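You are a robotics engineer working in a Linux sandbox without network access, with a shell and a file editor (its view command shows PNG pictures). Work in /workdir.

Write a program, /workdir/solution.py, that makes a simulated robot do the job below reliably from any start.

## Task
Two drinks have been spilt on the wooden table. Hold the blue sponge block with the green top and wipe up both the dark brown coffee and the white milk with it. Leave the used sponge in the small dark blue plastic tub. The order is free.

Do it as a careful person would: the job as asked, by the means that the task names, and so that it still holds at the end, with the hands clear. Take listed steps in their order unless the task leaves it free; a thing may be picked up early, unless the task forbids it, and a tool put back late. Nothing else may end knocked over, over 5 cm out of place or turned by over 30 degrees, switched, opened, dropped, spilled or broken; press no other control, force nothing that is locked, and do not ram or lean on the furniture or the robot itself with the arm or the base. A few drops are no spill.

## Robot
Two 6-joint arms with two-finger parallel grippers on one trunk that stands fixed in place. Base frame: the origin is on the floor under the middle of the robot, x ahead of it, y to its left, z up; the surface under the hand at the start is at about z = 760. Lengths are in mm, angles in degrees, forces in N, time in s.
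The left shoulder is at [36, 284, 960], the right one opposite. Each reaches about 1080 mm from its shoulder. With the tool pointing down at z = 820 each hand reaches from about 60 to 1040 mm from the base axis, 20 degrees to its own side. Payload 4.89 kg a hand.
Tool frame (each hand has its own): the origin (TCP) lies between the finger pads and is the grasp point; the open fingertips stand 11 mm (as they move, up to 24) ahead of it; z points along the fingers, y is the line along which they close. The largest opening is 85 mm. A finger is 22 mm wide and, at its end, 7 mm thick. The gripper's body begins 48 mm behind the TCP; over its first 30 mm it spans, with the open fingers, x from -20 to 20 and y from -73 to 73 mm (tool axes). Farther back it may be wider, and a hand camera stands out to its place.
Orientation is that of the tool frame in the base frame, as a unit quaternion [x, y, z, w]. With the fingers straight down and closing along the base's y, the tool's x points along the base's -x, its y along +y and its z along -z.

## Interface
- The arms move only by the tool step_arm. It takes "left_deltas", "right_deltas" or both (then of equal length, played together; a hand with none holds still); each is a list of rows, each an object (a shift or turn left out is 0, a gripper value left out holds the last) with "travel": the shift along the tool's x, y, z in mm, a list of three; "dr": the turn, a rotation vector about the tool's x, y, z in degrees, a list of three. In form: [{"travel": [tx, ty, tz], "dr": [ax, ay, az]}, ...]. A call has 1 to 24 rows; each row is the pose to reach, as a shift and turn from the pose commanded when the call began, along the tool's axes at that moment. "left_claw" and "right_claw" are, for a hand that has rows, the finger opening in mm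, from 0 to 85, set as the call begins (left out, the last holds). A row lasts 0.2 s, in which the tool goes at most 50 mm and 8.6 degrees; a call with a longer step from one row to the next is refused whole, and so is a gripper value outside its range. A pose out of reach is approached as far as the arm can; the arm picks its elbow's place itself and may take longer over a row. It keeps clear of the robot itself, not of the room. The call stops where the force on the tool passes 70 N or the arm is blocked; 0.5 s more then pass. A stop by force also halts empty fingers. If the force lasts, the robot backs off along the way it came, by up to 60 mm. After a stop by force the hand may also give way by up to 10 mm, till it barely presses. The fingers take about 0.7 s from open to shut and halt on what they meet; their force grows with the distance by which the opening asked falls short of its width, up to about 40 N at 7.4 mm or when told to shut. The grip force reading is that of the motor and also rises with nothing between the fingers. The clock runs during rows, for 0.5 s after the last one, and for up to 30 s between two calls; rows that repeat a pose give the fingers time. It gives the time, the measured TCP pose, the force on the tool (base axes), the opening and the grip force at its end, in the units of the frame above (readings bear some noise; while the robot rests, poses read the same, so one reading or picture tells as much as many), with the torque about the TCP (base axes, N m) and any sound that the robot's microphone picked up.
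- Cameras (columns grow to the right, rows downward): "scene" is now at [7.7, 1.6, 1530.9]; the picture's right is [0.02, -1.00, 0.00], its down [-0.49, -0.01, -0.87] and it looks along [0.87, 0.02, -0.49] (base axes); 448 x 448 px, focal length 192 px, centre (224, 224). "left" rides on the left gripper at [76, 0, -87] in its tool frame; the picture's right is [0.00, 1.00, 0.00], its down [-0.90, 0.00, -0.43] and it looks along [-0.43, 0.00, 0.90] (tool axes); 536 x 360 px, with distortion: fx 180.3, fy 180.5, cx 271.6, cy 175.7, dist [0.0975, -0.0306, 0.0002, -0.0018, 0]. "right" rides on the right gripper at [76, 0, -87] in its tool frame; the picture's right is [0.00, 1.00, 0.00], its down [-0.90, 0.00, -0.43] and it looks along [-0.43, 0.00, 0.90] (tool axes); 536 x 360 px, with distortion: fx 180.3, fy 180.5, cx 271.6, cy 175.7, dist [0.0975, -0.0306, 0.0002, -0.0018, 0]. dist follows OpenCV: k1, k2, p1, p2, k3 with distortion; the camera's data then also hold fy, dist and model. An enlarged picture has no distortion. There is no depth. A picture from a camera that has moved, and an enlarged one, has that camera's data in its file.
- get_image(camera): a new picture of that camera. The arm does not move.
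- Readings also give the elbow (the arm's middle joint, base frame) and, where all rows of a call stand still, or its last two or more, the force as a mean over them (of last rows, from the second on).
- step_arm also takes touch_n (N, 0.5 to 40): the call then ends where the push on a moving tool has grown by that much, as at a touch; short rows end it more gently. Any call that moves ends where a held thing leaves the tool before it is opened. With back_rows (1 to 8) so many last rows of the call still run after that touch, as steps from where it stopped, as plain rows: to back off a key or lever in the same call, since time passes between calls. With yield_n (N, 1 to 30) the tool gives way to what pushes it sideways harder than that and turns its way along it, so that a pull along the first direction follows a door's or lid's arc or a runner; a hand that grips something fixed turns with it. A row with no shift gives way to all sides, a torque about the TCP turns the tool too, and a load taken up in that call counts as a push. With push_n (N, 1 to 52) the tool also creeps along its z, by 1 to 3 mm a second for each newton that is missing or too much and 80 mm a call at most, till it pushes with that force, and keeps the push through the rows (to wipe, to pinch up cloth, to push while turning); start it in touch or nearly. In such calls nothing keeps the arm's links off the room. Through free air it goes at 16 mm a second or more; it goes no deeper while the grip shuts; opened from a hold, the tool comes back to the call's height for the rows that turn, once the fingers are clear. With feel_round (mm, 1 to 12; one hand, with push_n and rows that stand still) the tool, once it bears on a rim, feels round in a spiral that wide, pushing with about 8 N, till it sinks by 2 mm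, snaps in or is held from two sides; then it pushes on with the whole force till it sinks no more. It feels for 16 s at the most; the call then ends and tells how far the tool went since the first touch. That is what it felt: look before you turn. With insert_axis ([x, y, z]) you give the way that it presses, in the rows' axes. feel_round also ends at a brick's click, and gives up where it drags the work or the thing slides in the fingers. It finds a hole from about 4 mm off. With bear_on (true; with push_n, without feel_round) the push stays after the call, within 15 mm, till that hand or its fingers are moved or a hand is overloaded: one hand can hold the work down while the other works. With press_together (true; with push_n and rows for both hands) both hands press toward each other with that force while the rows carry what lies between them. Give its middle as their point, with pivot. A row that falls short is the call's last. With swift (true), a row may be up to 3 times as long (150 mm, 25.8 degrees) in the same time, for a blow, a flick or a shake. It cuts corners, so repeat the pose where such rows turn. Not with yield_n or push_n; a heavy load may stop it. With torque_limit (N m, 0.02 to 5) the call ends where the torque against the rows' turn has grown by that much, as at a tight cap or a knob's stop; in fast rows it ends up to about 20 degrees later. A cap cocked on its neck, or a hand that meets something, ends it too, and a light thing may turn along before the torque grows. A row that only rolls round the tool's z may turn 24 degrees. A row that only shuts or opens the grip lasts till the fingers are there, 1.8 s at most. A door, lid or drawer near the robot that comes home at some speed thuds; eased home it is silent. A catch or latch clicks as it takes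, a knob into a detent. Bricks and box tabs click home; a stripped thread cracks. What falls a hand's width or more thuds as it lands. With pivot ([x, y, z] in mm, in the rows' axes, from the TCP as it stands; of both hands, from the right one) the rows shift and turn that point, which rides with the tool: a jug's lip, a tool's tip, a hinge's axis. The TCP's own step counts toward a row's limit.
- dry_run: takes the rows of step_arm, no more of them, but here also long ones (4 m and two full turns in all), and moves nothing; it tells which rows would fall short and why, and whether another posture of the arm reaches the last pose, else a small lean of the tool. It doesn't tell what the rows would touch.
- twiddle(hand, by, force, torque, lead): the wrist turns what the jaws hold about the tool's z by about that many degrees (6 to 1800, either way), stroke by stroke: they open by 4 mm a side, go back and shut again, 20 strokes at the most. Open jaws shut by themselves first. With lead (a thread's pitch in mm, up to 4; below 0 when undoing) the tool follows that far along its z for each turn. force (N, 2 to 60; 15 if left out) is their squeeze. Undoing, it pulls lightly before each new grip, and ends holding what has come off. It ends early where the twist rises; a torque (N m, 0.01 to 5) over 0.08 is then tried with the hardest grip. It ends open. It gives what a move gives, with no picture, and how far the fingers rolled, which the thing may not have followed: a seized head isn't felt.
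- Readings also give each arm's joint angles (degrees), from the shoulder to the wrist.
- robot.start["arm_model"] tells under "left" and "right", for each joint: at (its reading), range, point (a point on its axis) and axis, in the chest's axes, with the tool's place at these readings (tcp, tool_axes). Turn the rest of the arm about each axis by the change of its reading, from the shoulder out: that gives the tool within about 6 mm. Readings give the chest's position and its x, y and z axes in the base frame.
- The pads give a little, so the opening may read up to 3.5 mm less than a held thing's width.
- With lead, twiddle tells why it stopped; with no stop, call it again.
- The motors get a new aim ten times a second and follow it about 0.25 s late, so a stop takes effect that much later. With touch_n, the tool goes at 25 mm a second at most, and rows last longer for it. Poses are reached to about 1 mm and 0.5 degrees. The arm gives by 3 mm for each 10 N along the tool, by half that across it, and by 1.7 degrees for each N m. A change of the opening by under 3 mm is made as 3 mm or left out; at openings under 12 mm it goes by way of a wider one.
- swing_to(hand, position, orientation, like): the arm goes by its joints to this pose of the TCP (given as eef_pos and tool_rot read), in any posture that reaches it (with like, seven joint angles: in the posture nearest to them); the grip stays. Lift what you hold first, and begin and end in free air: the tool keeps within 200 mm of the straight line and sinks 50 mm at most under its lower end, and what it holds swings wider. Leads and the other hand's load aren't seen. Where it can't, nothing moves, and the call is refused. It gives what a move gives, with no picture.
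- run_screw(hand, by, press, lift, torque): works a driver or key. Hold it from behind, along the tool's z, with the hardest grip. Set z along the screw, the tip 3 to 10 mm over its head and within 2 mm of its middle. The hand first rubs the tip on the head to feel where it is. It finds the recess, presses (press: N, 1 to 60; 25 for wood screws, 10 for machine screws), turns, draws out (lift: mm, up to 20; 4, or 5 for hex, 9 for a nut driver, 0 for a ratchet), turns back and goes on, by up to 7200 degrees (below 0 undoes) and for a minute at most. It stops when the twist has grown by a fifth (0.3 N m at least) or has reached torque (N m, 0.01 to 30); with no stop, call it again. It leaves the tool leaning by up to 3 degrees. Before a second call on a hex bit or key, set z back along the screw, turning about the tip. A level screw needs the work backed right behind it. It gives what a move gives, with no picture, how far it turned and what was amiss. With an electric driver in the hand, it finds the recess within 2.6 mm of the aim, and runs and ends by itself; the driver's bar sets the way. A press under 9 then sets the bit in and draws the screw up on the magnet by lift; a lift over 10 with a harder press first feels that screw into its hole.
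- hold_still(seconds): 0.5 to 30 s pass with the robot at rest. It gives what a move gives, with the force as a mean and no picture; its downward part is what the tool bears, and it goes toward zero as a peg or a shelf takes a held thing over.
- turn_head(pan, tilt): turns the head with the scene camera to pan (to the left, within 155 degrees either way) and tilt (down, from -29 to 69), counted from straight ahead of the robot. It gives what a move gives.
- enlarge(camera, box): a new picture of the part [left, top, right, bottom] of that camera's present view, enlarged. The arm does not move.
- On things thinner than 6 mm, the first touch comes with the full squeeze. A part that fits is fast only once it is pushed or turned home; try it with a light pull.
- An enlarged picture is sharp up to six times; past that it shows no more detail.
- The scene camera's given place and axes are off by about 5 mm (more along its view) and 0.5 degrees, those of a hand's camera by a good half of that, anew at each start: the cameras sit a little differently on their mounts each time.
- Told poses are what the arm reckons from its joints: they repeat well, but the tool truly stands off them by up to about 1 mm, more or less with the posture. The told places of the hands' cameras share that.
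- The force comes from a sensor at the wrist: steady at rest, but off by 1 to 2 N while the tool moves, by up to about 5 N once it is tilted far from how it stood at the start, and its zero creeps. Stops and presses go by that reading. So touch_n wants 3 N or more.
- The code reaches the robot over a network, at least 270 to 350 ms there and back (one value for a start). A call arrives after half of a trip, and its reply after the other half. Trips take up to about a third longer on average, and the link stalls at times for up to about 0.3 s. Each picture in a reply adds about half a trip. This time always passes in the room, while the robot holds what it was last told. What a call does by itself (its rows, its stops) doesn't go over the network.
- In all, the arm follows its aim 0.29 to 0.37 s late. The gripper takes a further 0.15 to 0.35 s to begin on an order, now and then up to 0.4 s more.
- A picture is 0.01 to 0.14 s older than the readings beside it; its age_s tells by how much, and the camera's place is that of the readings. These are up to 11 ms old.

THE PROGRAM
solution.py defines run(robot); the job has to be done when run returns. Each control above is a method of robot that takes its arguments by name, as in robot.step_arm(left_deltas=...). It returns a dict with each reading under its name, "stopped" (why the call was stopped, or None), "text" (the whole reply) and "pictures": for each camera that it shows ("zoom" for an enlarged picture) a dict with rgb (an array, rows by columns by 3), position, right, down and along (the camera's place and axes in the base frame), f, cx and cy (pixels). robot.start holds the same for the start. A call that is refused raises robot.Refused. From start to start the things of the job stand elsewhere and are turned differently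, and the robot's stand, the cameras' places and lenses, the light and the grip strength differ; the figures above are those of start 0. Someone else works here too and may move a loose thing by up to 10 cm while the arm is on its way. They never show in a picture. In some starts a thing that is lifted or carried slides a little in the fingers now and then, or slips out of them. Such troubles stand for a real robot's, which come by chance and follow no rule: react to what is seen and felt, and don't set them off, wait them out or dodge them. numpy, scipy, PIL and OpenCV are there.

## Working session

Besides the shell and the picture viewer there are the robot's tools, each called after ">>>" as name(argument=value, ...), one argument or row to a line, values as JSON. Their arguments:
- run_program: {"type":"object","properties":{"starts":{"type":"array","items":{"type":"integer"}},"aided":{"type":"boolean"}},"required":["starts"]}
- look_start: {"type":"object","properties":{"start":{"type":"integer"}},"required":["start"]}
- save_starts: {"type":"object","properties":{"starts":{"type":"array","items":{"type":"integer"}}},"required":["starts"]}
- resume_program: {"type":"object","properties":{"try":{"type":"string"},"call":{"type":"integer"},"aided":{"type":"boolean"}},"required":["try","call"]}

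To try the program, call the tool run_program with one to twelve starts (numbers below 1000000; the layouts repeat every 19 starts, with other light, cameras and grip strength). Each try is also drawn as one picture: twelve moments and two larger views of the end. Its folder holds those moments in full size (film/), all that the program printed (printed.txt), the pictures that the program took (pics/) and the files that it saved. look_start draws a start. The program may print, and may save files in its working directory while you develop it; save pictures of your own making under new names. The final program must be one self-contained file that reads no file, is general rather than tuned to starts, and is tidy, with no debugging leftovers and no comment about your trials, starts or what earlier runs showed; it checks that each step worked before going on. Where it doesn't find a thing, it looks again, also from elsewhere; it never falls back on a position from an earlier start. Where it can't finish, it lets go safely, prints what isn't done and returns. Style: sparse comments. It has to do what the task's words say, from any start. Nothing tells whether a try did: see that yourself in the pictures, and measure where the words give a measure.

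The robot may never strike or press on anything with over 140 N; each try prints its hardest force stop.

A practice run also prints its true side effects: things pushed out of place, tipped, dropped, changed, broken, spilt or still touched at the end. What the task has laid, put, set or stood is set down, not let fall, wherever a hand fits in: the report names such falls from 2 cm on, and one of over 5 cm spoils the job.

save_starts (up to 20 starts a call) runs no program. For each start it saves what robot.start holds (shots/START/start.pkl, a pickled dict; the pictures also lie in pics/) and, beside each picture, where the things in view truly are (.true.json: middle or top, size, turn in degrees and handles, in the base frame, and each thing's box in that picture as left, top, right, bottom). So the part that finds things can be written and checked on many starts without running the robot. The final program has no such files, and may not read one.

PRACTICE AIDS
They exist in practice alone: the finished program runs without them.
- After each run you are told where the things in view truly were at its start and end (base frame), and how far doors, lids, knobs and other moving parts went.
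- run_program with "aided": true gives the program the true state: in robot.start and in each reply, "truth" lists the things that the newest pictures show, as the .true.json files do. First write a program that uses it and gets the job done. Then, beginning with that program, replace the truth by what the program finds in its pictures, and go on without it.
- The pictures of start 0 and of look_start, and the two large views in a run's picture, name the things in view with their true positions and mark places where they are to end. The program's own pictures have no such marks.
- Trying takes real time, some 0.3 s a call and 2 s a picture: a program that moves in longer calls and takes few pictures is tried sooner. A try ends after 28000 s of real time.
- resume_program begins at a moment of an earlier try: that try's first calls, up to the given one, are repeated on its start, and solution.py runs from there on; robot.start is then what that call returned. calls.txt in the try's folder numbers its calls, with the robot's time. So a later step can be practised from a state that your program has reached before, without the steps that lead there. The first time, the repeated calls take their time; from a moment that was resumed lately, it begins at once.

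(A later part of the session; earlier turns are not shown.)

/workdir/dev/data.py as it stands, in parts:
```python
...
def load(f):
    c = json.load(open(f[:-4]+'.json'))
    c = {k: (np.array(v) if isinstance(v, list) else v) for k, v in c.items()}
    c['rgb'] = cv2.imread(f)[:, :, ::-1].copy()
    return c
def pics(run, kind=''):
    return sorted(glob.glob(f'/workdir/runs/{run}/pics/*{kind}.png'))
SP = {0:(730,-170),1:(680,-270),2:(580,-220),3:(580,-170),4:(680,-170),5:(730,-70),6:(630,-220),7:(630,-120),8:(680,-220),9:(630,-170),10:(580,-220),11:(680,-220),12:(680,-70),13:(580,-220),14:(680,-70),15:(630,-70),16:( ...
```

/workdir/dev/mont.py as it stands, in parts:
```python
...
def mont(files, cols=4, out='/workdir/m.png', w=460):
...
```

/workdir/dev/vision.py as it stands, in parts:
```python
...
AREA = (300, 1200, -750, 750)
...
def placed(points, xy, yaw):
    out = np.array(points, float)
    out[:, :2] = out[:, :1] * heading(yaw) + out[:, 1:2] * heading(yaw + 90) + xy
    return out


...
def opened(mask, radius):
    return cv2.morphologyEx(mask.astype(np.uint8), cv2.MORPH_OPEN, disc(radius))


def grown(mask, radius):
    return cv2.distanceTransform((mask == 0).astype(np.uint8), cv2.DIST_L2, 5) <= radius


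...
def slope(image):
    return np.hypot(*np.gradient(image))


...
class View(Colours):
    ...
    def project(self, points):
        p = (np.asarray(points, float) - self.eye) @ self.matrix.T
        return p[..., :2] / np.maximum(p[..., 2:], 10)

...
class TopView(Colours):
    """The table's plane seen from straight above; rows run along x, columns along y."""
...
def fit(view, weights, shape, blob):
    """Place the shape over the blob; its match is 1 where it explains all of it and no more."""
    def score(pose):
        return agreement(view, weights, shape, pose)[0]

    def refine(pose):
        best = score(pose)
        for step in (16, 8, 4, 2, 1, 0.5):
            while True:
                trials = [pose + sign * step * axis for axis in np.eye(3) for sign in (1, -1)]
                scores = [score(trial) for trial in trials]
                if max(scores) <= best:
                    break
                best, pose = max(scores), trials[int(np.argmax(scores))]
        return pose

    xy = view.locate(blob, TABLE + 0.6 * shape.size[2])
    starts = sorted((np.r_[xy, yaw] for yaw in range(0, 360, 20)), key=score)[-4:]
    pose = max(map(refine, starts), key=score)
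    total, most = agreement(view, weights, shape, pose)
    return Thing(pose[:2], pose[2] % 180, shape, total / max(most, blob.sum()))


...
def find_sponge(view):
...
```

```bash
cd /workdir && cat solution.py && cat dev/data.py dev/t1.py dev/mont.py
```

```text
import numpy as np, json, cv2
from scipy.spatial.transform import Rotation as Rot, Slerp

def tool(yaw, lean=0.0):
    return Rot.from_euler('ZYX', [yaw, -lean, 180], degrees=True)

class Kin:
    def __init__(s, start, side):
        m = start['arm_model'][side]
        s.idx = [i for i, a in enumerate(m['axis']) if np.linalg.norm(a) > .5]
        s.at = np.array(m['at'])[s.idx]; s.rng = np.array(m['range'])[s.idx]
        C = np.array(start['chest axes']).T; c = np.array(start['chest position'])
        s.pt = np.array(m['point'])[s.idx] @ C.T + c
        s.ax = np.array(m['axis'])[s.idx] @ C.T
        s.ax /= np.linalg.norm(s.ax, axis=1)[:, None]
        s.tcp = C @ np.array(m['tcp']) + c
        s.R = Rot.from_matrix(C @ np.array(m['tool_axes']).T).as_matrix()
    def fk(s, q):
        Rs = Rot.from_rotvec(s.ax*np.radians(q - s.at)[:, None]).as_matrix()
        R = np.eye(3); t = np.zeros(3); P = []; A = []
        for Ri, p, a in zip(Rs, s.pt, s.ax):
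            P.append(R @ p + t); A.append(R @ a)
            t = t + R @ (p - Ri @ p); R = R @ Ri
        return R @ s.tcp + t, R @ s.R, np.array(P), np.array(A)
    def ik(s, p, R, q):
        q = q.copy(); R = R.as_matrix()
        for _ in range(60):
            p1, R1, P, A = s.fk(q)
            e = np.r_[(p - p1)/300, Rot.from_matrix(R @ R1.T).as_rotvec()]
            if np.abs(e).max() < 1e-3: return q
            J = np.vstack([np.cross(A, p1 - P).T/300, A.T])
            d = np.degrees(np.linalg.solve(J.T @ J + 1e-4*np.eye(6), J.T @ e))
            q += d*min(1, 20/np.abs(d).max())
            q[2] = max(q[2], 2)
        return None

class Arm:
    def __init__(s, robot, side):
        s.robot, s.side = robot, side
        s.take(robot.start)
    def take(s, r):
        s.r = r; h = s.side
        s.p = np.array(r[h+'_eef_pos'], float); s.R = Rot.from_quat(r[h+'_tool_rot'])
        s.F = np.array(r[h+'_wrist_force']); s.M=np.array(r[h+'_moment']); s.open = r[h+'_opening']; s.gf = r[h+'_grasp_force']
    def path(s, poses, step=45, turn=8, claw=None, tag='', **kw):
        pts = []; p0, R0 = s.p, s.R
        for p1, R1 in poses:
            p1 = np.array(p1, float); w = (R0.inv()*R1).as_rotvec()
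            n = int(max(1, np.ceil(np.linalg.norm(p1-p0)/step), np.ceil(np.degrees(np.linalg.norm(w))/turn)))
            pts += [(p0+(p1-p0)*k/n, R0*Rot.from_rotvec(w*k/n)) for k in range(1, n+1)]
            p0, R0 = p1, R1
        while pts:
            now, pts = pts[:20], pts[20:]
            rows = [dict(travel=s.R.inv().apply(p-s.p).tolist(), dr=(s.R.inv()*R).as_rotvec(degrees=True).tolist()) for p, R in now]
            a = {s.side+'_deltas': rows}
            if claw is not None: a[s.side+'_claw'] = claw
            r = s.robot.step_arm(**a, **kw); s.take(r)
            extra = {k: v for k, v in r.items() if k not in s.robot.start and k not in ('truth',)}
            print(tag, 't', r['t'], s.side, s.p, 'F', s.F, 'M', s.M, 'open', s.open, s.gf, 'q', r[s.side+'_joint angles'], r['stopped'], extra)
            if r['stopped']: break
        return r
    def go(s, p, R=None, **kw):
        return s.path([(p, s.R if R is None else R)], **kw)

def run(robot):
    import sys
    sys.stdout = open('log.txt', 'w')
    np.set_printoptions(precision=1, suppress=True)
    L = Arm(robot, 'left')
    cam = robot.get_image(camera='scene')['pictures']['scene']
    def proj(c, P):
        d = np.array(P) - c['position']; z = d @ c['along']
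        return np.array([c['cx'] + c['f']*(d @ c['right'])/z, c['cy'] + c['f']*(d @ c['down'])/z])
    def zoom(name, P=(680,0,760), half=200):
        u = proj(cam, P); h = half*cam['f']/np.linalg.norm(np.array(P)-cam['position'])
        z = robot.enlarge(camera='scene', box=[int(u[0]-h), int(u[1]-h), int(u[0]+h), int(u[1]+h)])
        cv2.imwrite(name+'.png', z['pictures']['zoom']['rgb'][:,:,::-1])
    R = tool(90, -18); park = [580,400,850]
    L.go(park, R); zoom('w0')
    x, y = 680, 90
    for k, (step, f) in enumerate([(20,8),(20,8),(10,8),(10,8),(10,8),(5,8),(5,8),(10,12),(10,12)]):
        L.path([([x-70,y-20,825], R), ([x-70,y-20,803], R)], tag='over')
        L.go([x-70,y-20,780], R, tag='touch', touch_n=4)
        p = L.p
        L.path([(p+[140,0,0], R), (p+[140,40,0], R), (p+[0,40,0], R), (p, R)], step=step, push_n=f, tag='wipe')
        L.path([(L.p+[0,0,30], R), (park, R)]); zoom('w%d' % (k+1))
    sys.stdout.flush()
import json, glob, cv2, numpy as np
def load(f):
    c = json.load(open(f[:-4]+'.json'))
    c = {k: (np.array(v) if isinstance(v, list) else v) for k, v in c.items()}
    c['rgb'] = cv2.imread(f)[:, :, ::-1].copy()
    return c
def pics(run, kind=''):
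    return sorted(glob.glob(f'/workdir/runs/{run}/pics/*{kind}.png'))
SP = {0:(730,-170),1:(680,-270),2:(580,-220),3:(580,-170),4:(680,-170),5:(730,-70),6:(630,-220),7:(630,-120),8:(680,-220),9:(630,-170),10:(580,-220),11:(680,-220),12:(680,-70),13:(580,-220),14:(680,-70),15:(630,-70),16:(630,-220),17:(530,-170),18:(730,-220)}
from data import *
from vision import *
import time
np.set_printoptions(precision=1, suppress=True)
def e(t, xy):
    return 'None' if t is None else f'{t.xy-xy} y{t.yaw-90:5.1f} m{t.match:.2f} h{t.shape.size[2]:.0f}'
for s in range(1, 13):
    f = pics(f'005_start{s}'); sp = np.array(SP[s]); tb = sp+[270, 320]
    t0 = time.time(); v = View(load(f[4])); top = TopView(v, AREA)
    out = [e(find_sponge(v), sp), e(find_tub(v), tb)]
    for vv in (v, View(load(f[8]))):
        top = TopView(vv, AREA)
        for d in ('coffee', 'milk'):
            m = find_puddle(top, d)
            out.append('None' if m is None else f'{top.xy[m].mean(0)-sp} {m.sum()*4}')
    print(s, *out, f'{time.time()-t0:.1f}s', sep=' | ')
print()
for s in range(1, 13):
    f = pics(f'005_start{s}'); sp = np.array(SP[s]); tb = sp+[270, 320]
    print(s, *[e(find_sponge(View(load(f[k]))), sp) for k in (10, 11, 12)], *[e(find_tub(View(load(f[k]))), tb) for k in (9, -5, -4)], sep=' | ')
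import sys, glob, cv2, numpy as np, os
def mont(files, cols=4, out='/workdir/m.png', w=460):
    ims=[]
    for f in files:
        im=cv2.imread(f); s=w/im.shape[1]; im=cv2.resize(im,None,fx=s,fy=s,interpolation=cv2.INTER_AREA)
        cv2.putText(im,os.path.basename(f)[:-4],(4,16),0,0.5,(0,255,255),1); ims.append(im)
    rows=[]
    for i in range(0,len(ims),cols):
        r=ims[i:i+cols]; h=max(a.shape[0] for a in r); M=np.zeros((h,w*cols,3),np.uint8)
        for k,a in enumerate(r): M[:a.shape[0],k*w:k*w+a.shape[1]]=a
        rows.append(M)
    cv2.imwrite(out,np.vstack(rows))
if __name__=='__main__':
    mont(sys.argv[3:],int(sys.argv[1]),w=int(sys.argv[2]))
```

View /workdir/start0/pics/000_scene.png

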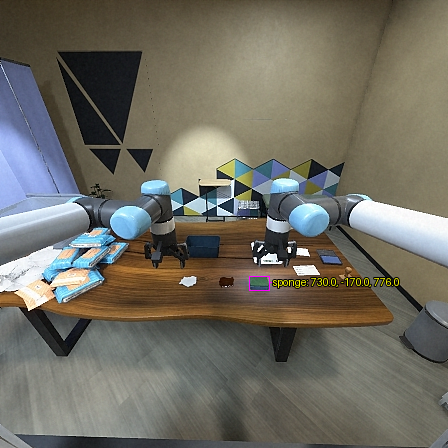

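```bash
cd /workdir && ls runs/005_start3/pics/*.png | cat -n | awk '{print $1-1,$2}' && python3 dev/mont.py 3 600 $(ls runs/005_start3/pics/*.png | sed -n '5p;9p;10p;11p;12p;13p;14p;15p') $(ls runs/005_start3/pics/*.png | tail -4) && python3 -c "
import pickle
s=pickle.load(open('shots/3/start.pkl','rb'))
print({k:v for k,v in s.items() if k not in('pictures','text')})"
```

```text
0 runs/005_start3/pics/000_left.png
1 runs/005_start3/pics/000_right.png
2 runs/005_start3/pics/000_scene.png
3 runs/005_start3/pics/005_scene.png
4 runs/005_start3/pics/006_zoom.png
5 runs/005_start3/pics/007_zoom.png
6 runs/005_start3/pics/008_zoom.png
7 runs/005_start3/pics/009_zoom.png
8 runs/005_start3/pics/012_left.png
9 runs/005_start3/pics/014_left.png
10 runs/005_start3/pics/017_left.png
11 runs/005_start3/pics/019_left.png
12 runs/005_start3/pics/022_left.png
13 runs/005_start3/pics/024_left.png
14 runs/005_start3/pics/027_left.png
15 runs/005_start3/pics/029_left.png
16 runs/005_start3/pics/038_left.png
17 runs/005_start3/pics/047_left.png
18 runs/005_start3/pics/048_zoom.png
19 runs/005_start3/pics/049_zoom.png
20 runs/005_start3/pics/052_left.png
21 runs/005_start3/pics/054_left.png
22 runs/005_start3/pics/058_left.png
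23 runs/005_start3/pics/061_left.png
24 runs/005_start3/pics/064_zoom.png
{'stopped': None, 't': 0.0, 'left_eef_pos': [483.9, 283.0, 1129.9], 'left_tool_rot': [0.0, 1.0, 0.0, 0.001], 'left_wrist_force': [0.0, 0.0, 0.0], 'left_moment': [0.0, 0.0, 0.0], 'left_opening': 85.1, 'left_grasp_force': 0.0, 'left_joint angles': [0.4, -9.1, 0.0, 100.3, 91.2, 90.0, 0.4], 'left_elbow': [-8.0, 413.1, 1380.0], 'right_eef_pos': [530.9, -179.9, 1132.7], 'right_tool_rot': [0.001, 1.0, 0.0, -0.001], 'right_wrist_force': [0.0, 0.0, 0.0], 'right_moment': [0.0, 0.0, 0.0], 'right_opening': 85.1, 'right_grasp_force': 0.1, 'right_joint angles': [12.3, 2.7, 0.0, 88.8, 91.4, 89.9, 12.4], 'right_elbow': [78.1, -408.9, 1385.2], 'chest position': [0.0, -0.0, 960.1], 'chest axes': [[1.0, 0.0, 0.0], [0.0, 1.0, 0.0], [0.0, 0.0, 1.0]], 'head pan, tilt': [-5.2, 38.9], 'arm_model': {'left': {'at': [0.39, -9.14, 0.0, 100.29, 91.22, 90.0, 0.39], 'range': [[-170.0, 170.0], [-95.0, 112.0], [0.0, 0.0], [2.0, 164.0], [-66.0, 273.0], [-170.0, 170.0], [-175.0, 175.0]], 'point': [[60.0, 420.0, 0.0], [59.1, 282.0, 0.0], [59.1, 282.0, 0.0], [-7.6, 413.5, 419.6], [384.3, 410.8, 411.8], [383.5, 283.8, 411.8], [483.6, 283.1, 311.9]], 'axis': [[0.0, 0.0, -1.0], [0.0069, 1.0, 0.0], [0.0, 0.0, 0.0], [0.0069, 1.0, 0.0], [-0.0069, -1.0, 0.0], [1.0, -0.0069, 0.0014], [-0.0014, 0.0, 1.0]], 'slides': [False, False, False, False, False, False, False], 'tcp': [483.8, 283.1, 169.9], 'tool_axes': [[-1.0, 0.0001, -0.0014], [0.0001, 1.0, 0.0], [0.0014, 0.0, -1.0]]}, 'right': {'at': [12.3, 2.65, 0.0, 88.76, 91.36, 89.94, 12.39], 'range': [[-170.0, 170.0], [-95.0, 112.0], [0.0, 0.0], [2.0, 164.0], [-66.0, 273.0], [-170.0, 170.0], [-175.0, 175.0]], 'point': [[60.0, -420.0, 0.0], [30.6, -285.2, 0.0], [30.6, -285.2, 0.0], [77.7, -409.0, 424.5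], [460.6, -325.5, 414.9], [433.6, -201.4, 414.9], [531.2, -180.0, 314.8]], 'axis': [[0.0, 0.0, 1.0], [-0.213, 0.9771, 0.0], [0.0, 0.0, 0.0], [-0.213, 0.9771, 0.0], [0.213, -0.9771, 0.0], [-0.9771, -0.213, 0.0009], [-0.0011, 0.0008, -1.0]], 'slides': [False, False, False, False, False, False, False], 'tcp': [531.0, -179.9, 172.7], 'tool_axes': [[-1.0, 0.0016, 0.0011], [0.0016, 1.0, 0.0008], [-0.0011, 0.0008, -1.0]]}}}
```

View /workdir/m.png

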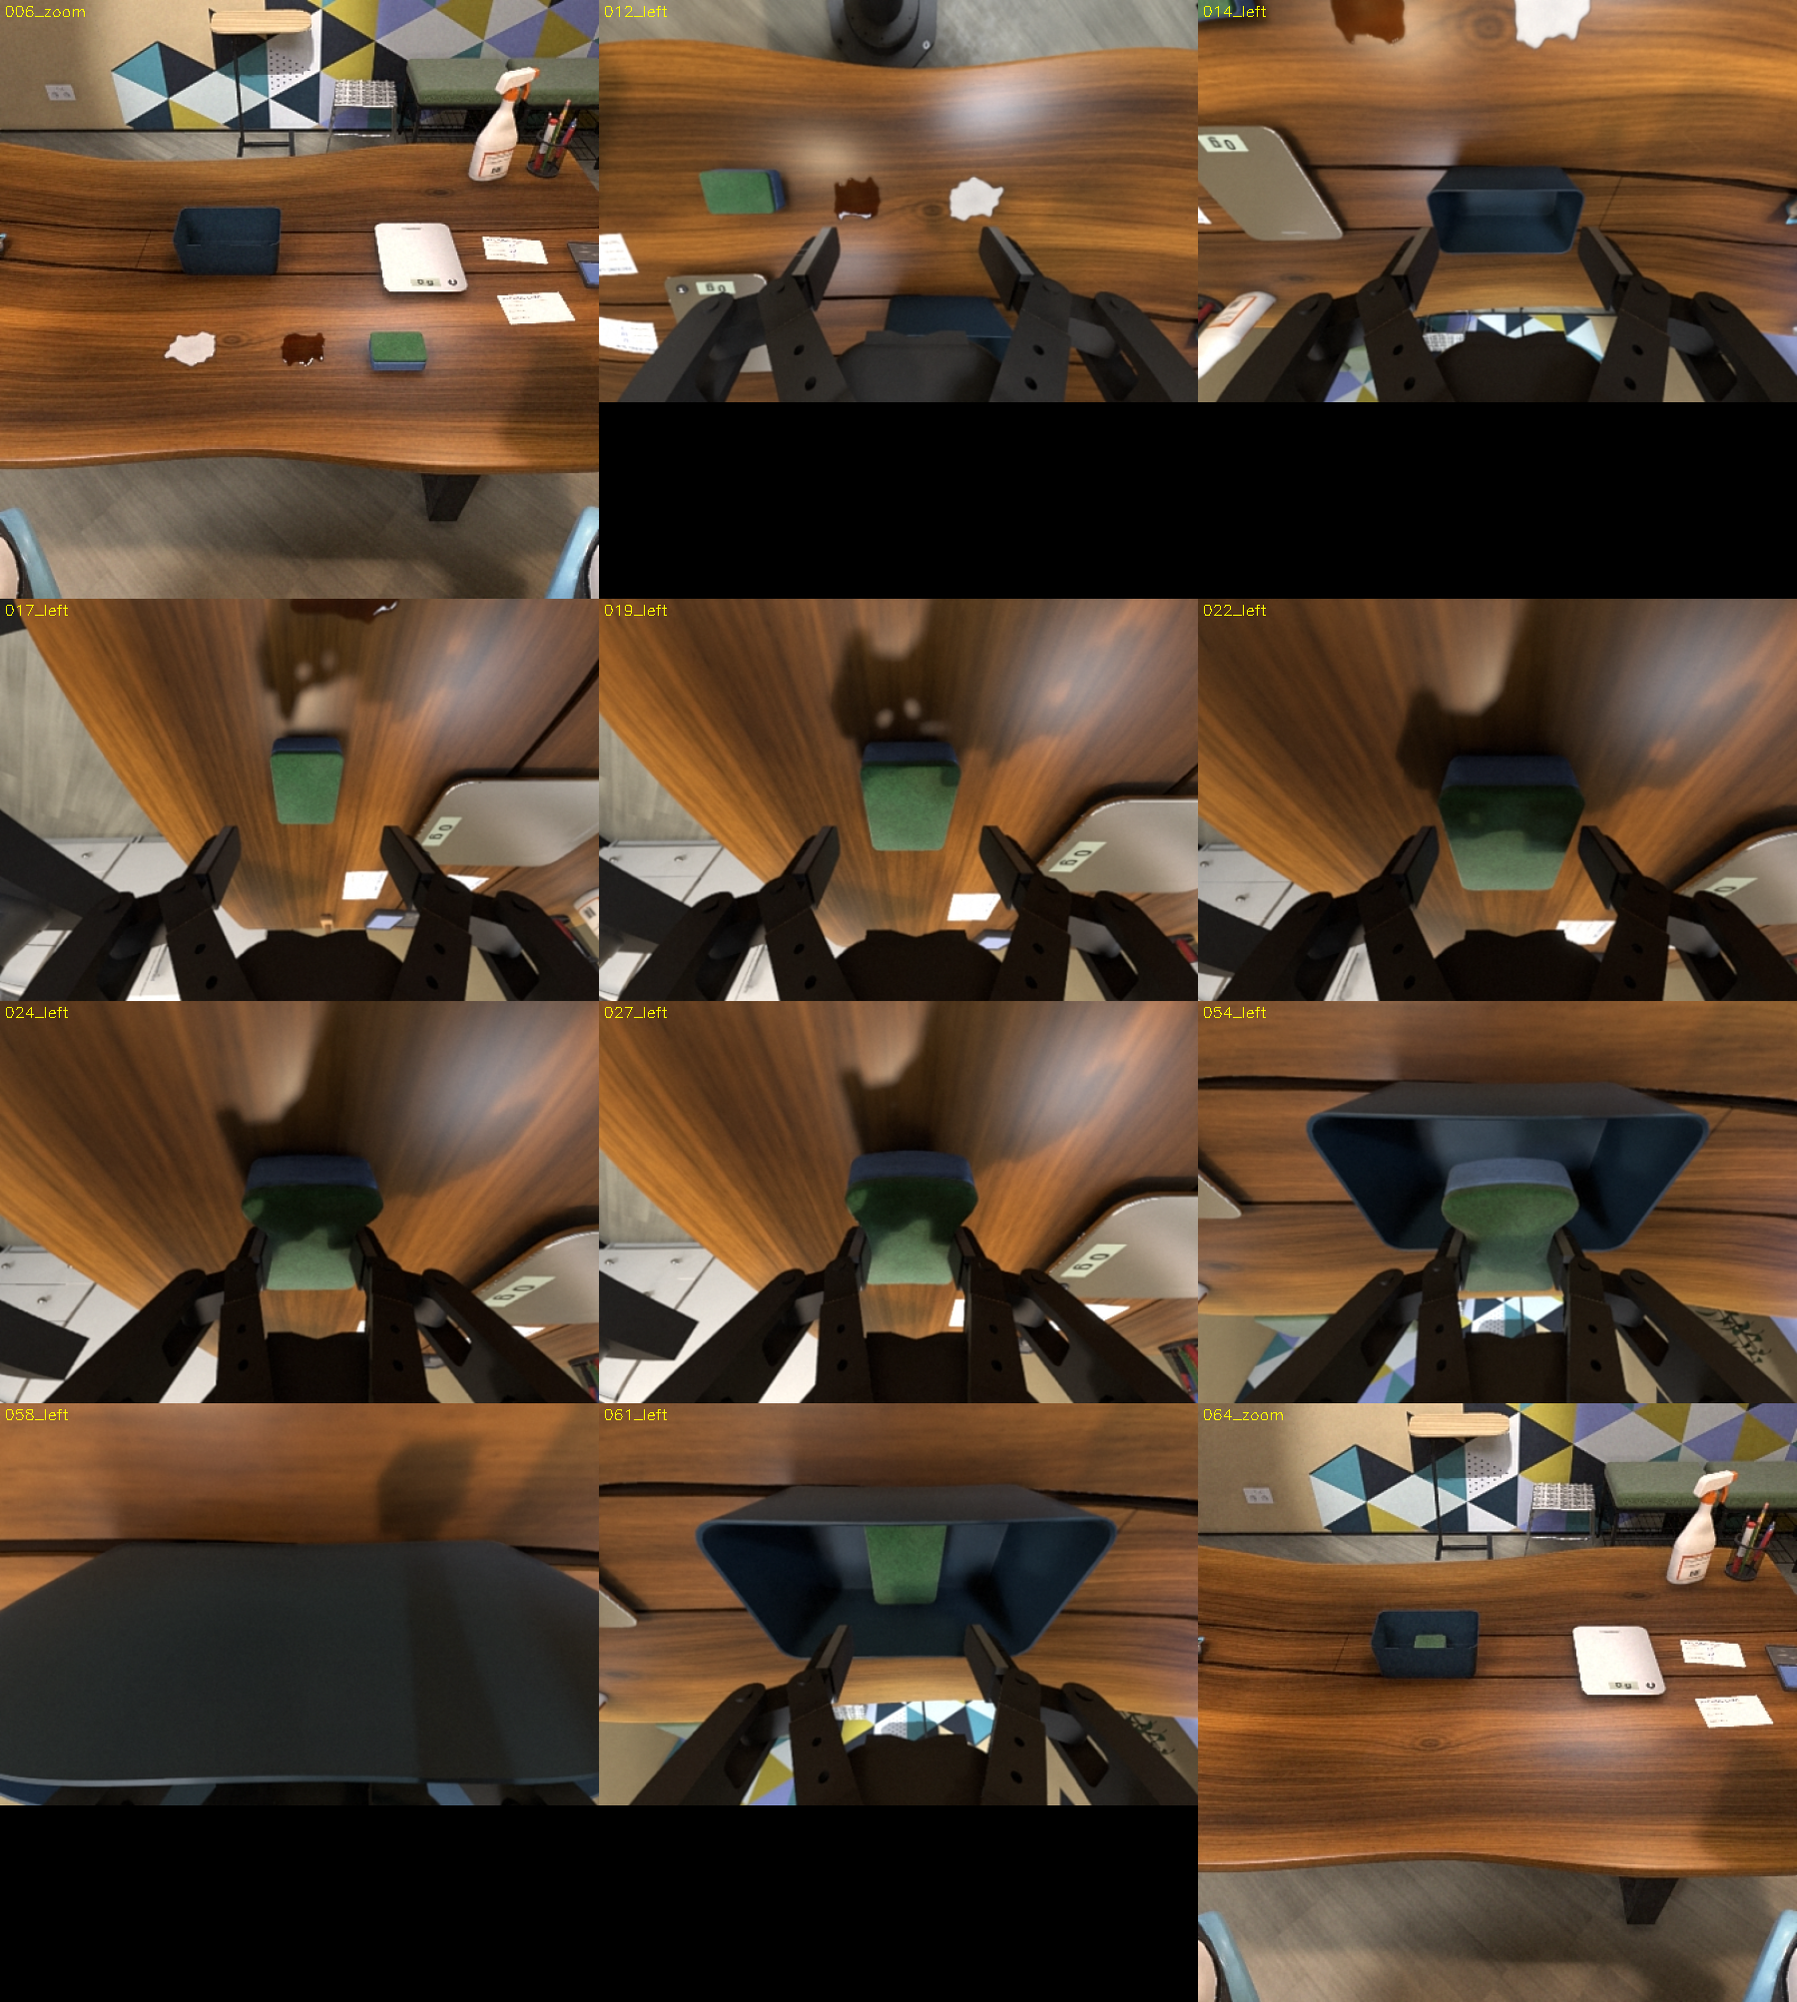

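```bash
cd /workdir/dev && cat > t2.py <<'EOF'
from data import *
from vision import *
from mont import mont
import os
os.makedirs('/tmp/o',exist_ok=True)
fs=[]
for s in range(1,13):
    f = pics(f'005_start{s}')
    v = View(load(f[12])); im = v.rgb.copy()
    im[v.green] = im[v.green]//2+np.array([0,127,0],np.uint8); im[v.blue]=im[v.blue]//2+np.array([0,0,127],np.uint8); im[v.black]=im[v.black]//2+np.array([60,0,60],np.uint8)
    t = find_sponge(v)
    if t:
        for c,p in t.shape.parts:
            h=cv2.convexHull(v.project(placed(p,t.xy,t.yaw)+[0,0,760]).astype(np.int32)); cv2.polylines(im,[h],True,(255,255,0))
        print(s,t.xy-SP[s],t.yaw,t.match,t.shape.size)
    cv2.imwrite(f'/tmp/o/g{s}.png',im[:,:,::-1]); fs.append(f'/tmp/o/g{s}.png')
mont(fs,4,w=460)
fs=[]
for s in range(1,13):
    f = pics(f'005_start{s}')
    top = TopView(View(load(f[4])), AREA); im=top.rgb.copy()
    m = opened(~top.wood,2)>0
    im[m]=im[m]//2+np.array([0,127,127],np.uint8)
    cv2.imwrite(f'/tmp/o/c{s}.png',im[::-1,::-1,::-1]); fs.append(f'/tmp/o/c{s}.png')
mont(fs,3,out='/workdir/m2.png',w=600)
EOF
python3 t2.py
```

```text
1 [-2.56348285 -1.9580372 ] 89.0 1.0085522475189725 [90. 60. 32.]
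2 [-12.72120218  16.57544321] 10.0 0.46025819085846026 [90. 60. 32.]
3 [5.90271131 2.85383371] 91.0 1.0127229717031239 [90. 60. 32.]
4 [-7.74737544 14.00983207] 4.5 0.6297158074400049 [90. 60. 32.]
5 [-5.39046195  3.17234895] 91.0 0.9603651730186573 [90. 60. 32.]
6 [-14.21754773  11.03470573] 1.0 0.5848827548964629 [90. 60. 32.]
7 [ 0.28628085 -2.99580703] 89.5 1.0437600554661735 [90. 60. 32.]
8 [-9.85597021 11.18014998] 9.5 0.5698067838146031 [90. 60. 32.]
9 [0.71141468 3.70796371] 89.0 1.0488474652238637 [90. 60. 32.]
10 [-1.29087008 -5.06809689] 90.5 1.0480369790699524 [90. 60. 32.]
11 [-10.39749467  14.71868074] 6.0 0.6205033058966402 [90. 60. 32.]
12 [-0.71979462 -0.19178854] 89.5 1.0428638624979871 [90. 60. 32.]
```

View /workdir/m.png

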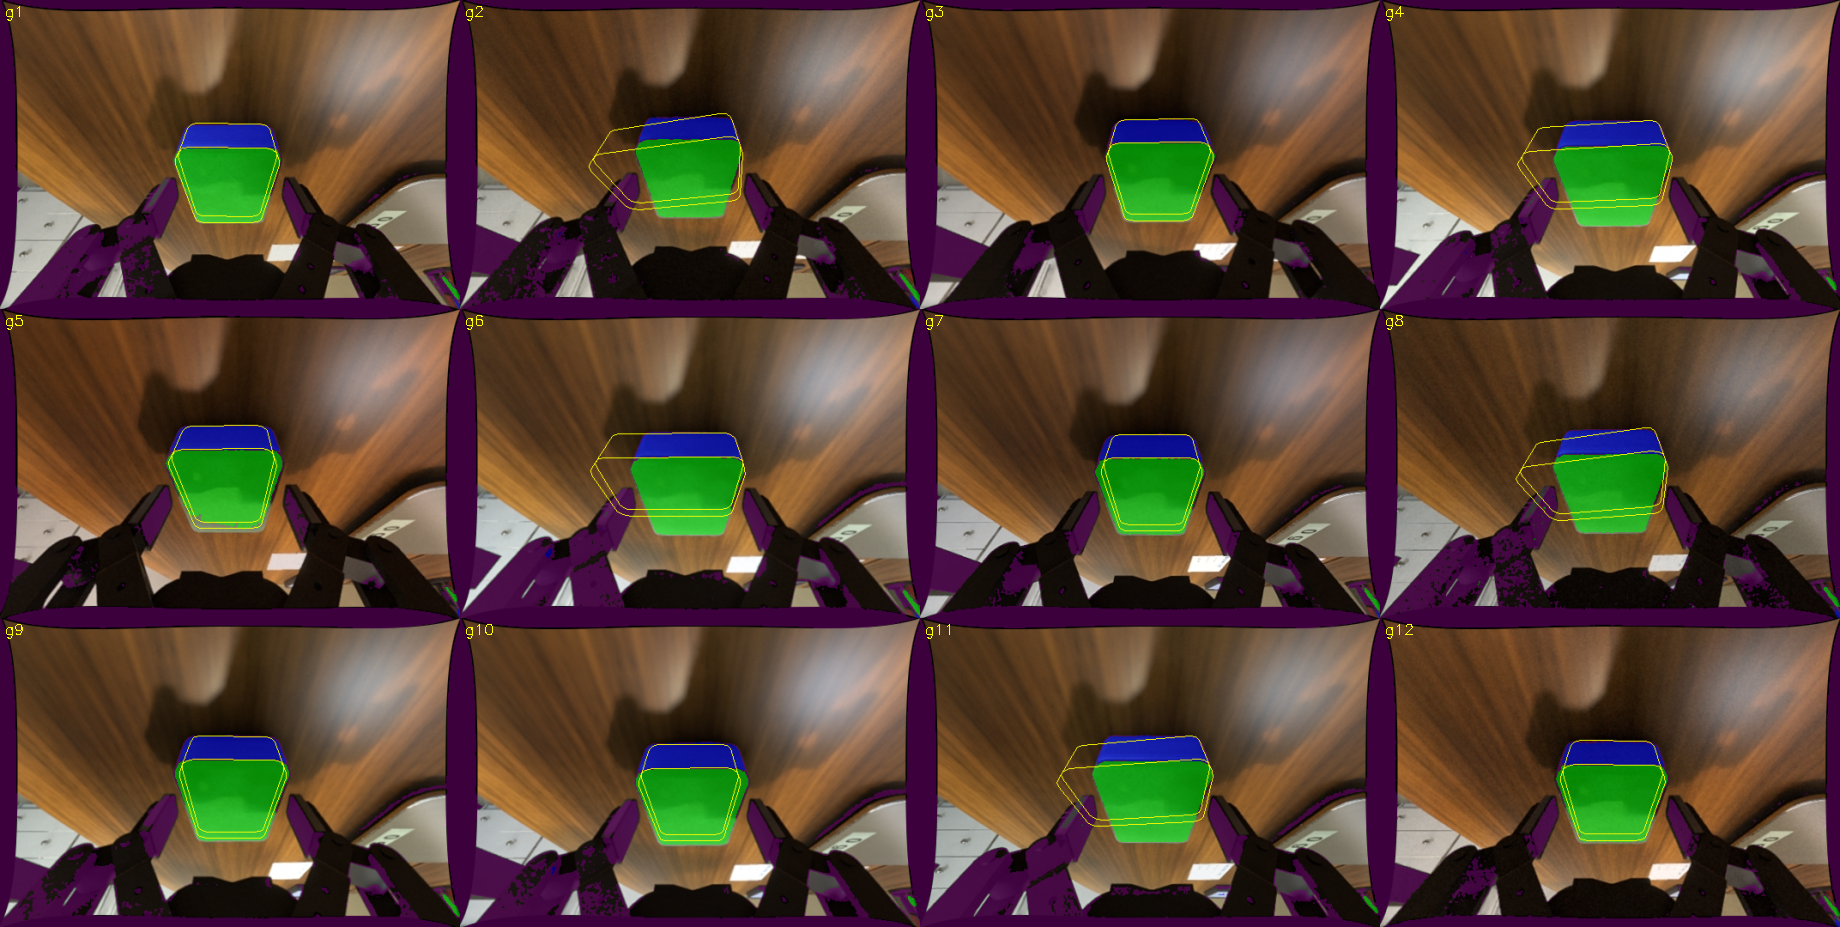

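View /workdir/m2.png

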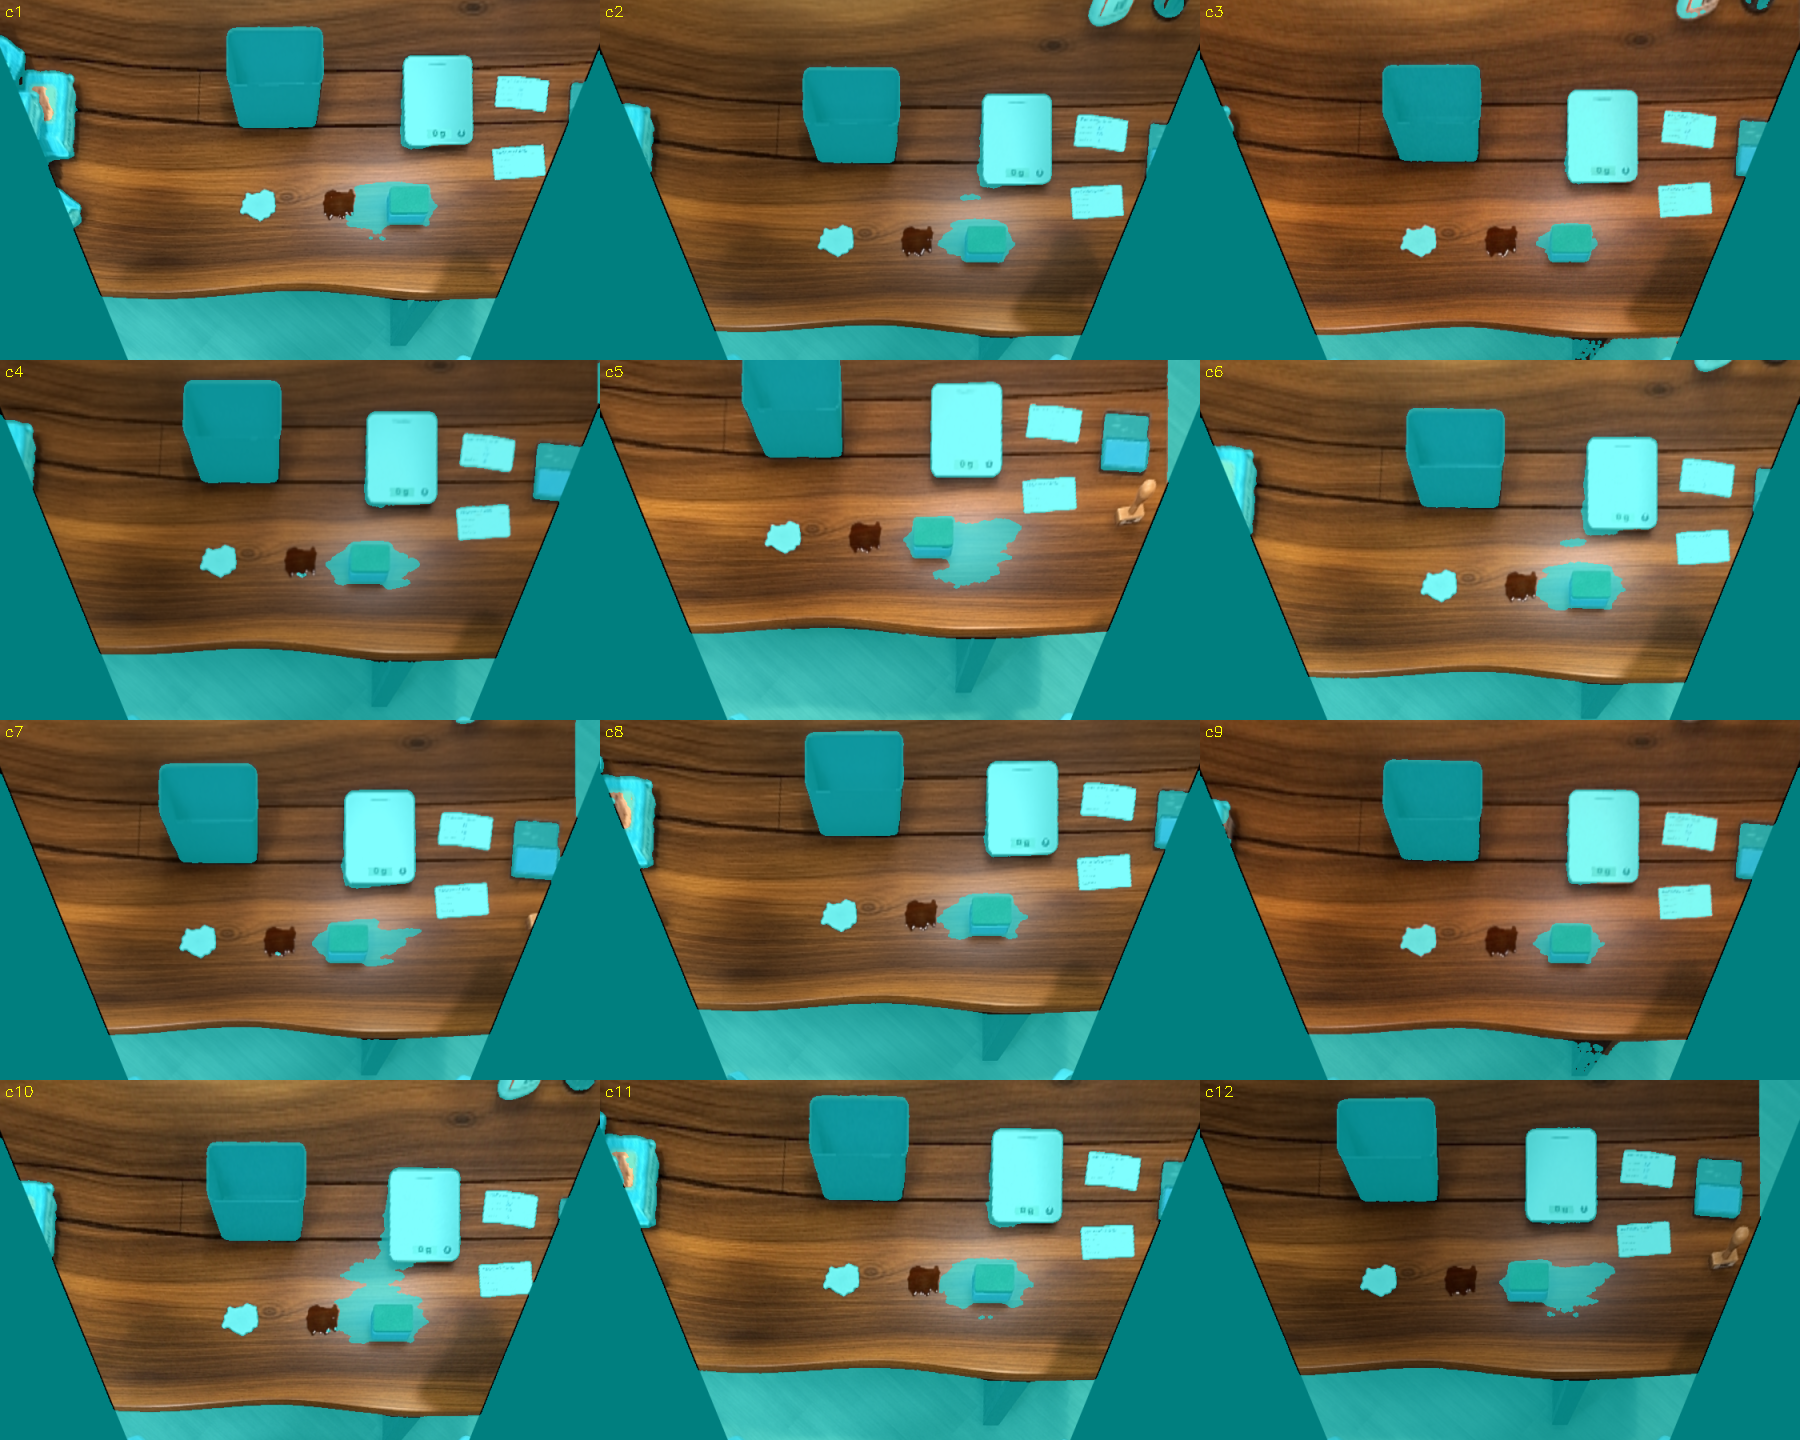

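```bash
cd /workdir/dev && python3 - <<'EOF'
s=open('vision.py').read()
s=s.replace("""    starts = sorted((np.r_[xy, yaw] for yaw in range(0, 360, 20)), key=score)[-4:]
    pose = max(map(refine, starts), key=score)
""","""    pose = max((refine(np.r_[xy, yaw]) for yaw in range(0, 360, 45)), key=score)
""")
s=s.replace("from scipy.spatial.transform import Rotation","from scipy.ndimage import binary_fill_holes\nfrom scipy.spatial.transform import Rotation")
s+='''

def find_clutter(top):
    """Mask of all that is not bare table; sheen has lost the wood's colour too, but has no edges."""
    edges = np.maximum.reduce([slope(top.red), slope(top.yellow), slope(top.light) / 3]) > 0.045
    return opened(binary_fill_holes(~top.wood & (grown(edges, 2) | (top.red < 0.05))), 1) > 0
'''
open('vision.py','w').write(s)
EOF
sed -i 's/m = opened(~top.wood,2)>0/m = find_clutter(top)/' t2.py && time python3 t2.py && python3 t1.py
```

```text
1 [-2.56348285 -1.9580372 ] 89.0 1.0085522475189725 [90. 60. 32.]
2 [-2.22120218  5.57544321] 89.0 0.9179115183121589 [90. 60. 32.]
3 [5.90271131 2.85383371] 91.0 1.0127229717031239 [90. 60. 32.]
4 [-0.24737544  0.50983207] 90.5 0.9398903866093912 [90. 60. 32.]
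5 [-5.39046195  3.17234895] 91.0 0.9603651730186573 [90. 60. 32.]
6 [-3.71754773 -3.46529427] 89.0 0.9775527392315714 [90. 60. 32.]
7 [-1.71371915 -2.99580703] 90.5 1.0462939206043762 [90. 60. 32.]
8 [-1.35597021 -0.31985002] 90.0 0.9905205905205906 [90. 60. 32.]
9 [0.71141468 3.70796371] 89.0 1.0488474652238637 [90. 60. 32.]
10 [-1.29087008 -5.06809689] 90.5 1.0480369790699524 [90. 60. 32.]
11 [-2.89749467  2.71868074] 90.5 0.9291928571428573 [90. 60. 32.]
12 [-0.71979462 -0.19178854] 89.5 1.0428638624979871 [90. 60. 32.]
1 | [-7.2  5.7] y -0.5 m0.97 h32 | [-17.2   5.7] y  0.0 m0.89 h91 | [ 11.2 173.2] 3972 | [  7.1 370.9] 5076 | [ 19.5 166.3] 3808 | [ 22.4 364.8] 4960 | 0.4s
2 | [-3.6 10.7] y  0.0 m0.97 h32 | [-1.3  6.5] y  0.0 m0.87 h91 | [ 19.7 178.3] 3916 | [ 18.1 375.8] 5232 | [ 14.6 170.4] 3788 | [ 18.6 368.2] 5052 | 0.4s
3 | [-2.3 -1.7] y  0.0 m0.87 h32 | [0.6 0.1] y  0.0 m0.90 h91 | [ 19.  168.3] 4164 | [ 17.1 369.1] 5388 | [ 17.4 175. ] 4040 | [ 20.4 374.1] 5180 | 0.3s
4 | [-3.6  0.2] y  0.5 m1.00 h32 | [-2.2 -0.6] y  0.0 m0.91 h91 | [ 18.2 169.6] 3960 | [ 17.2 370. ] 5424 | [ 17.5 169.1] 4140 | [ 19.9 372.1] 5280 | 0.3s
5 | [  9.2 -11.4] y -0.5 m0.92 h32 | [  8.3 -11.2] y  0.0 m0.90 h91 | [ 28.3 157.9] 4388 | [ 26.7 358.2] 5272 | [ 14.5 164.6] 4056 | [ 17.4 367.1] 5288 | 0.4s
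6 | [-17.2  -0.1] y  1.0 m0.98 h32 | [-12.2  -1.6] y  0.0 m0.92 h91 | [  5.5 168.8] 4020 | [  5.6 368.2] 5376 | [ 20.1 164.5] 3988 | [ 24.6 365.7] 5256 | 0.3s
7 | [-2.5  1.7] y  0.0 m0.89 h32 | [-1.8  2.3] y  0.0 m0.92 h91 | [ 18.3 171.2] 3948 | [ 16.3 370.6] 5336 | [ 22.  170.7] 4044 | [ 26.5 371.4] 5184 | 0.3s
8 | [14.2 -1.2] y  0.0 m0.96 h32 | [17.6  1.9] y  0.0 m0.93 h91 | [ 34.6 168.3] 4184 | [ 30.9 368. ] 5320 | [ 19.1 166.5] 4148 | [ 22.3 367.8] 5168 | 0.4s
9 | [-2.6 -2. ] y -1.0 m0.90 h32 | [ 7.9 -1.2] y  0.0 m0.87 h91 | [ 18.8 167.5] 4184 | [ 19.3 369.5] 5512 | [ 18.1 169.1] 4024 | [ 22.3 370.9] 5340 | 0.4s
10 | [ 0.9 -4.9] y  0.0 m0.97 h32 | [ 2.7 -4.5] y -1.0 m0.98 h91 | [ 22.4 165.5] 4128 | [ 21.2 365.4] 5304 | [ 20.6 168.3] 3784 | [ 24.  369.6] 5244 | 0.7s
11 | [-3.3 -7.9] y  0.0 m1.02 h32 | [  4.1 -10.6] y  0.0 m0.98 h91 | [ 20.  161.1] 4252 | [ 20.8 362. ] 5308 | [ 15.8 168.2] 4148 | [ 20.2 371.6] 5288 | 0.4s
12 | [ 0.3 -1. ] y  0.0 m1.02 h32 | [2.  1.1] y  1.0 m0.91 h91 | [ 19.5 168.6] 4312 | [ 18.2 369.2] 5220 | [ 16.4 168.4] 3904 | [ 20.3 369.6] 5256 | 0.4s

1 | [-2.1 -4.2] y -0.5 m1.01 h32 | [-1.9 -2.8] y  0.0 m1.02 h32 | [-2.6 -2. ] y -1.0 m1.01 h32 | [ 5.5 -4.4] y  1.0 m0.92 h91 | [ 3.6 -3.4] y  0.0 m0.60 h91 | [ 6.2 -4. ] y  0.0 m0.88 h91
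2 | [-2.1  4.1] y  0.0 m1.03 h32 | [-1.   4.4] y  0.0 m0.99 h32 | [-2.2  5.6] y -1.0 m0.92 h32 | [-0. -1.] y -0.5 m0.87 h91 | None | [2.5 2.1] y -1.0 m0.78 h91
3 | [5.6 1.2] y  0.0 m1.04 h32 | [5.7 2.4] y  0.5 m1.03 h32 | [5.9 2.9] y  1.0 m1.01 h32 | [1.4 3.6] y  0.0 m0.91 h91 | None | [3.8 3.2] y  0.5 m0.87 h91
4 | [0.6 1.8] y  0.5 m0.96 h32 | [3.5 1.9] y  0.0 m0.95 h32 | [-0.2  0.5] y  0.5 m0.94 h32 | [1.4 0.9] y  0.5 m0.99 h91 | [-7.9  0.4] y -0.5 m0.60 h91 | [-0.4 -0.3] y  1.0 m0.98 h91
5 | [-4.6  2.7] y  0.5 m1.01 h32 | [-5.2  2.6] y  0.5 m1.00 h32 | [-5.4  3.2] y  1.0 m0.96 h32 | [ 0.3 -3.3] y  0.0 m0.94 h91 | None | [ 3.1 -5.8] y  0.0 m0.78 h91
6 | [-4.4 -4.7] y  1.5 m0.97 h32 | [-5.  -3.9] y  1.0 m0.96 h32 | [-3.7 -3.5] y -1.0 m0.98 h32 | [ 6.9 -4.4] y  0.0 m1.00 h91 | [-2.9 -3.4] y -7.0 m0.76 h91 | [ 3.5 -4.3] y  0.0 m1.00 h91
7 | [-0.3 -4.4] y -0.5 m1.05 h32 | [-0.6 -4.3] y  0.0 m1.05 h32 | [-1.7 -3. ] y  0.5 m1.05 h32 | [ 5.7 -0.1] y  0.0 m0.98 h91 | [5.  1.1] y  1.0 m0.67 h91 | [5.  0.3] y  0.0 m0.99 h91
8 | [-0.9 -1.2] y  0.0 m0.99 h32 | [-1.3 -0.9] y  1.0 m0.99 h32 | [-1.4 -0.3] y  0.0 m0.99 h32 | [ 2.4 -2.3] y  0.0 m0.98 h91 | None | [ 2.7 -3.4] y  0.5 m0.96 h91
9 | [0.  2.3] y  0.0 m1.02 h32 | [1.1 3. ] y -0.5 m1.00 h32 | [0.7 3.7] y -1.0 m1.05 h32 | [3.1 0.4] y  0.0 m0.99 h91 | [-11.1  -5.4] y 20.0 m0.64 h91 | [0.8 1.6] y  0.0 m0.98 h91
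10 | [ 0.2 -5.5] y -0.5 m0.97 h32 | [ 0.5 -4.6] y -1.0 m0.99 h32 | [-1.3 -5.1] y  0.5 m1.05 h32 | [ 5.9 -0.7] y  1.0 m0.99 h91 | [ 0.1 -1.3] y  2.0 m0.77 h91 | [ 3.7 -2. ] y  0.5 m1.00 h91
11 | [-1.7  2.1] y  0.0 m0.95 h32 | [-2.9  2.3] y  1.0 m0.94 h32 | [-2.9  2.7] y  0.5 m0.93 h32 | [0.5 0.2] y  0.0 m1.00 h91 | [-14.9  -6. ] y 19.0 m0.64 h91 | [-2.1  0. ] y  0.0 m0.99 h91
12 | [-1.9 -0.4] y  0.0 m1.05 h32 | [-1.9 -0.6] y  1.0 m1.05 h32 | [-0.7 -0.2] y -0.5 m1.04 h32 | [ 1.1 -1.9] y  0.0 m0.94 h91 | None | [ 2.4 -1.2] y  0.5 m0.92 h91
real	0m3.391s
user	0m3.456s
sys	0m0.144s
```

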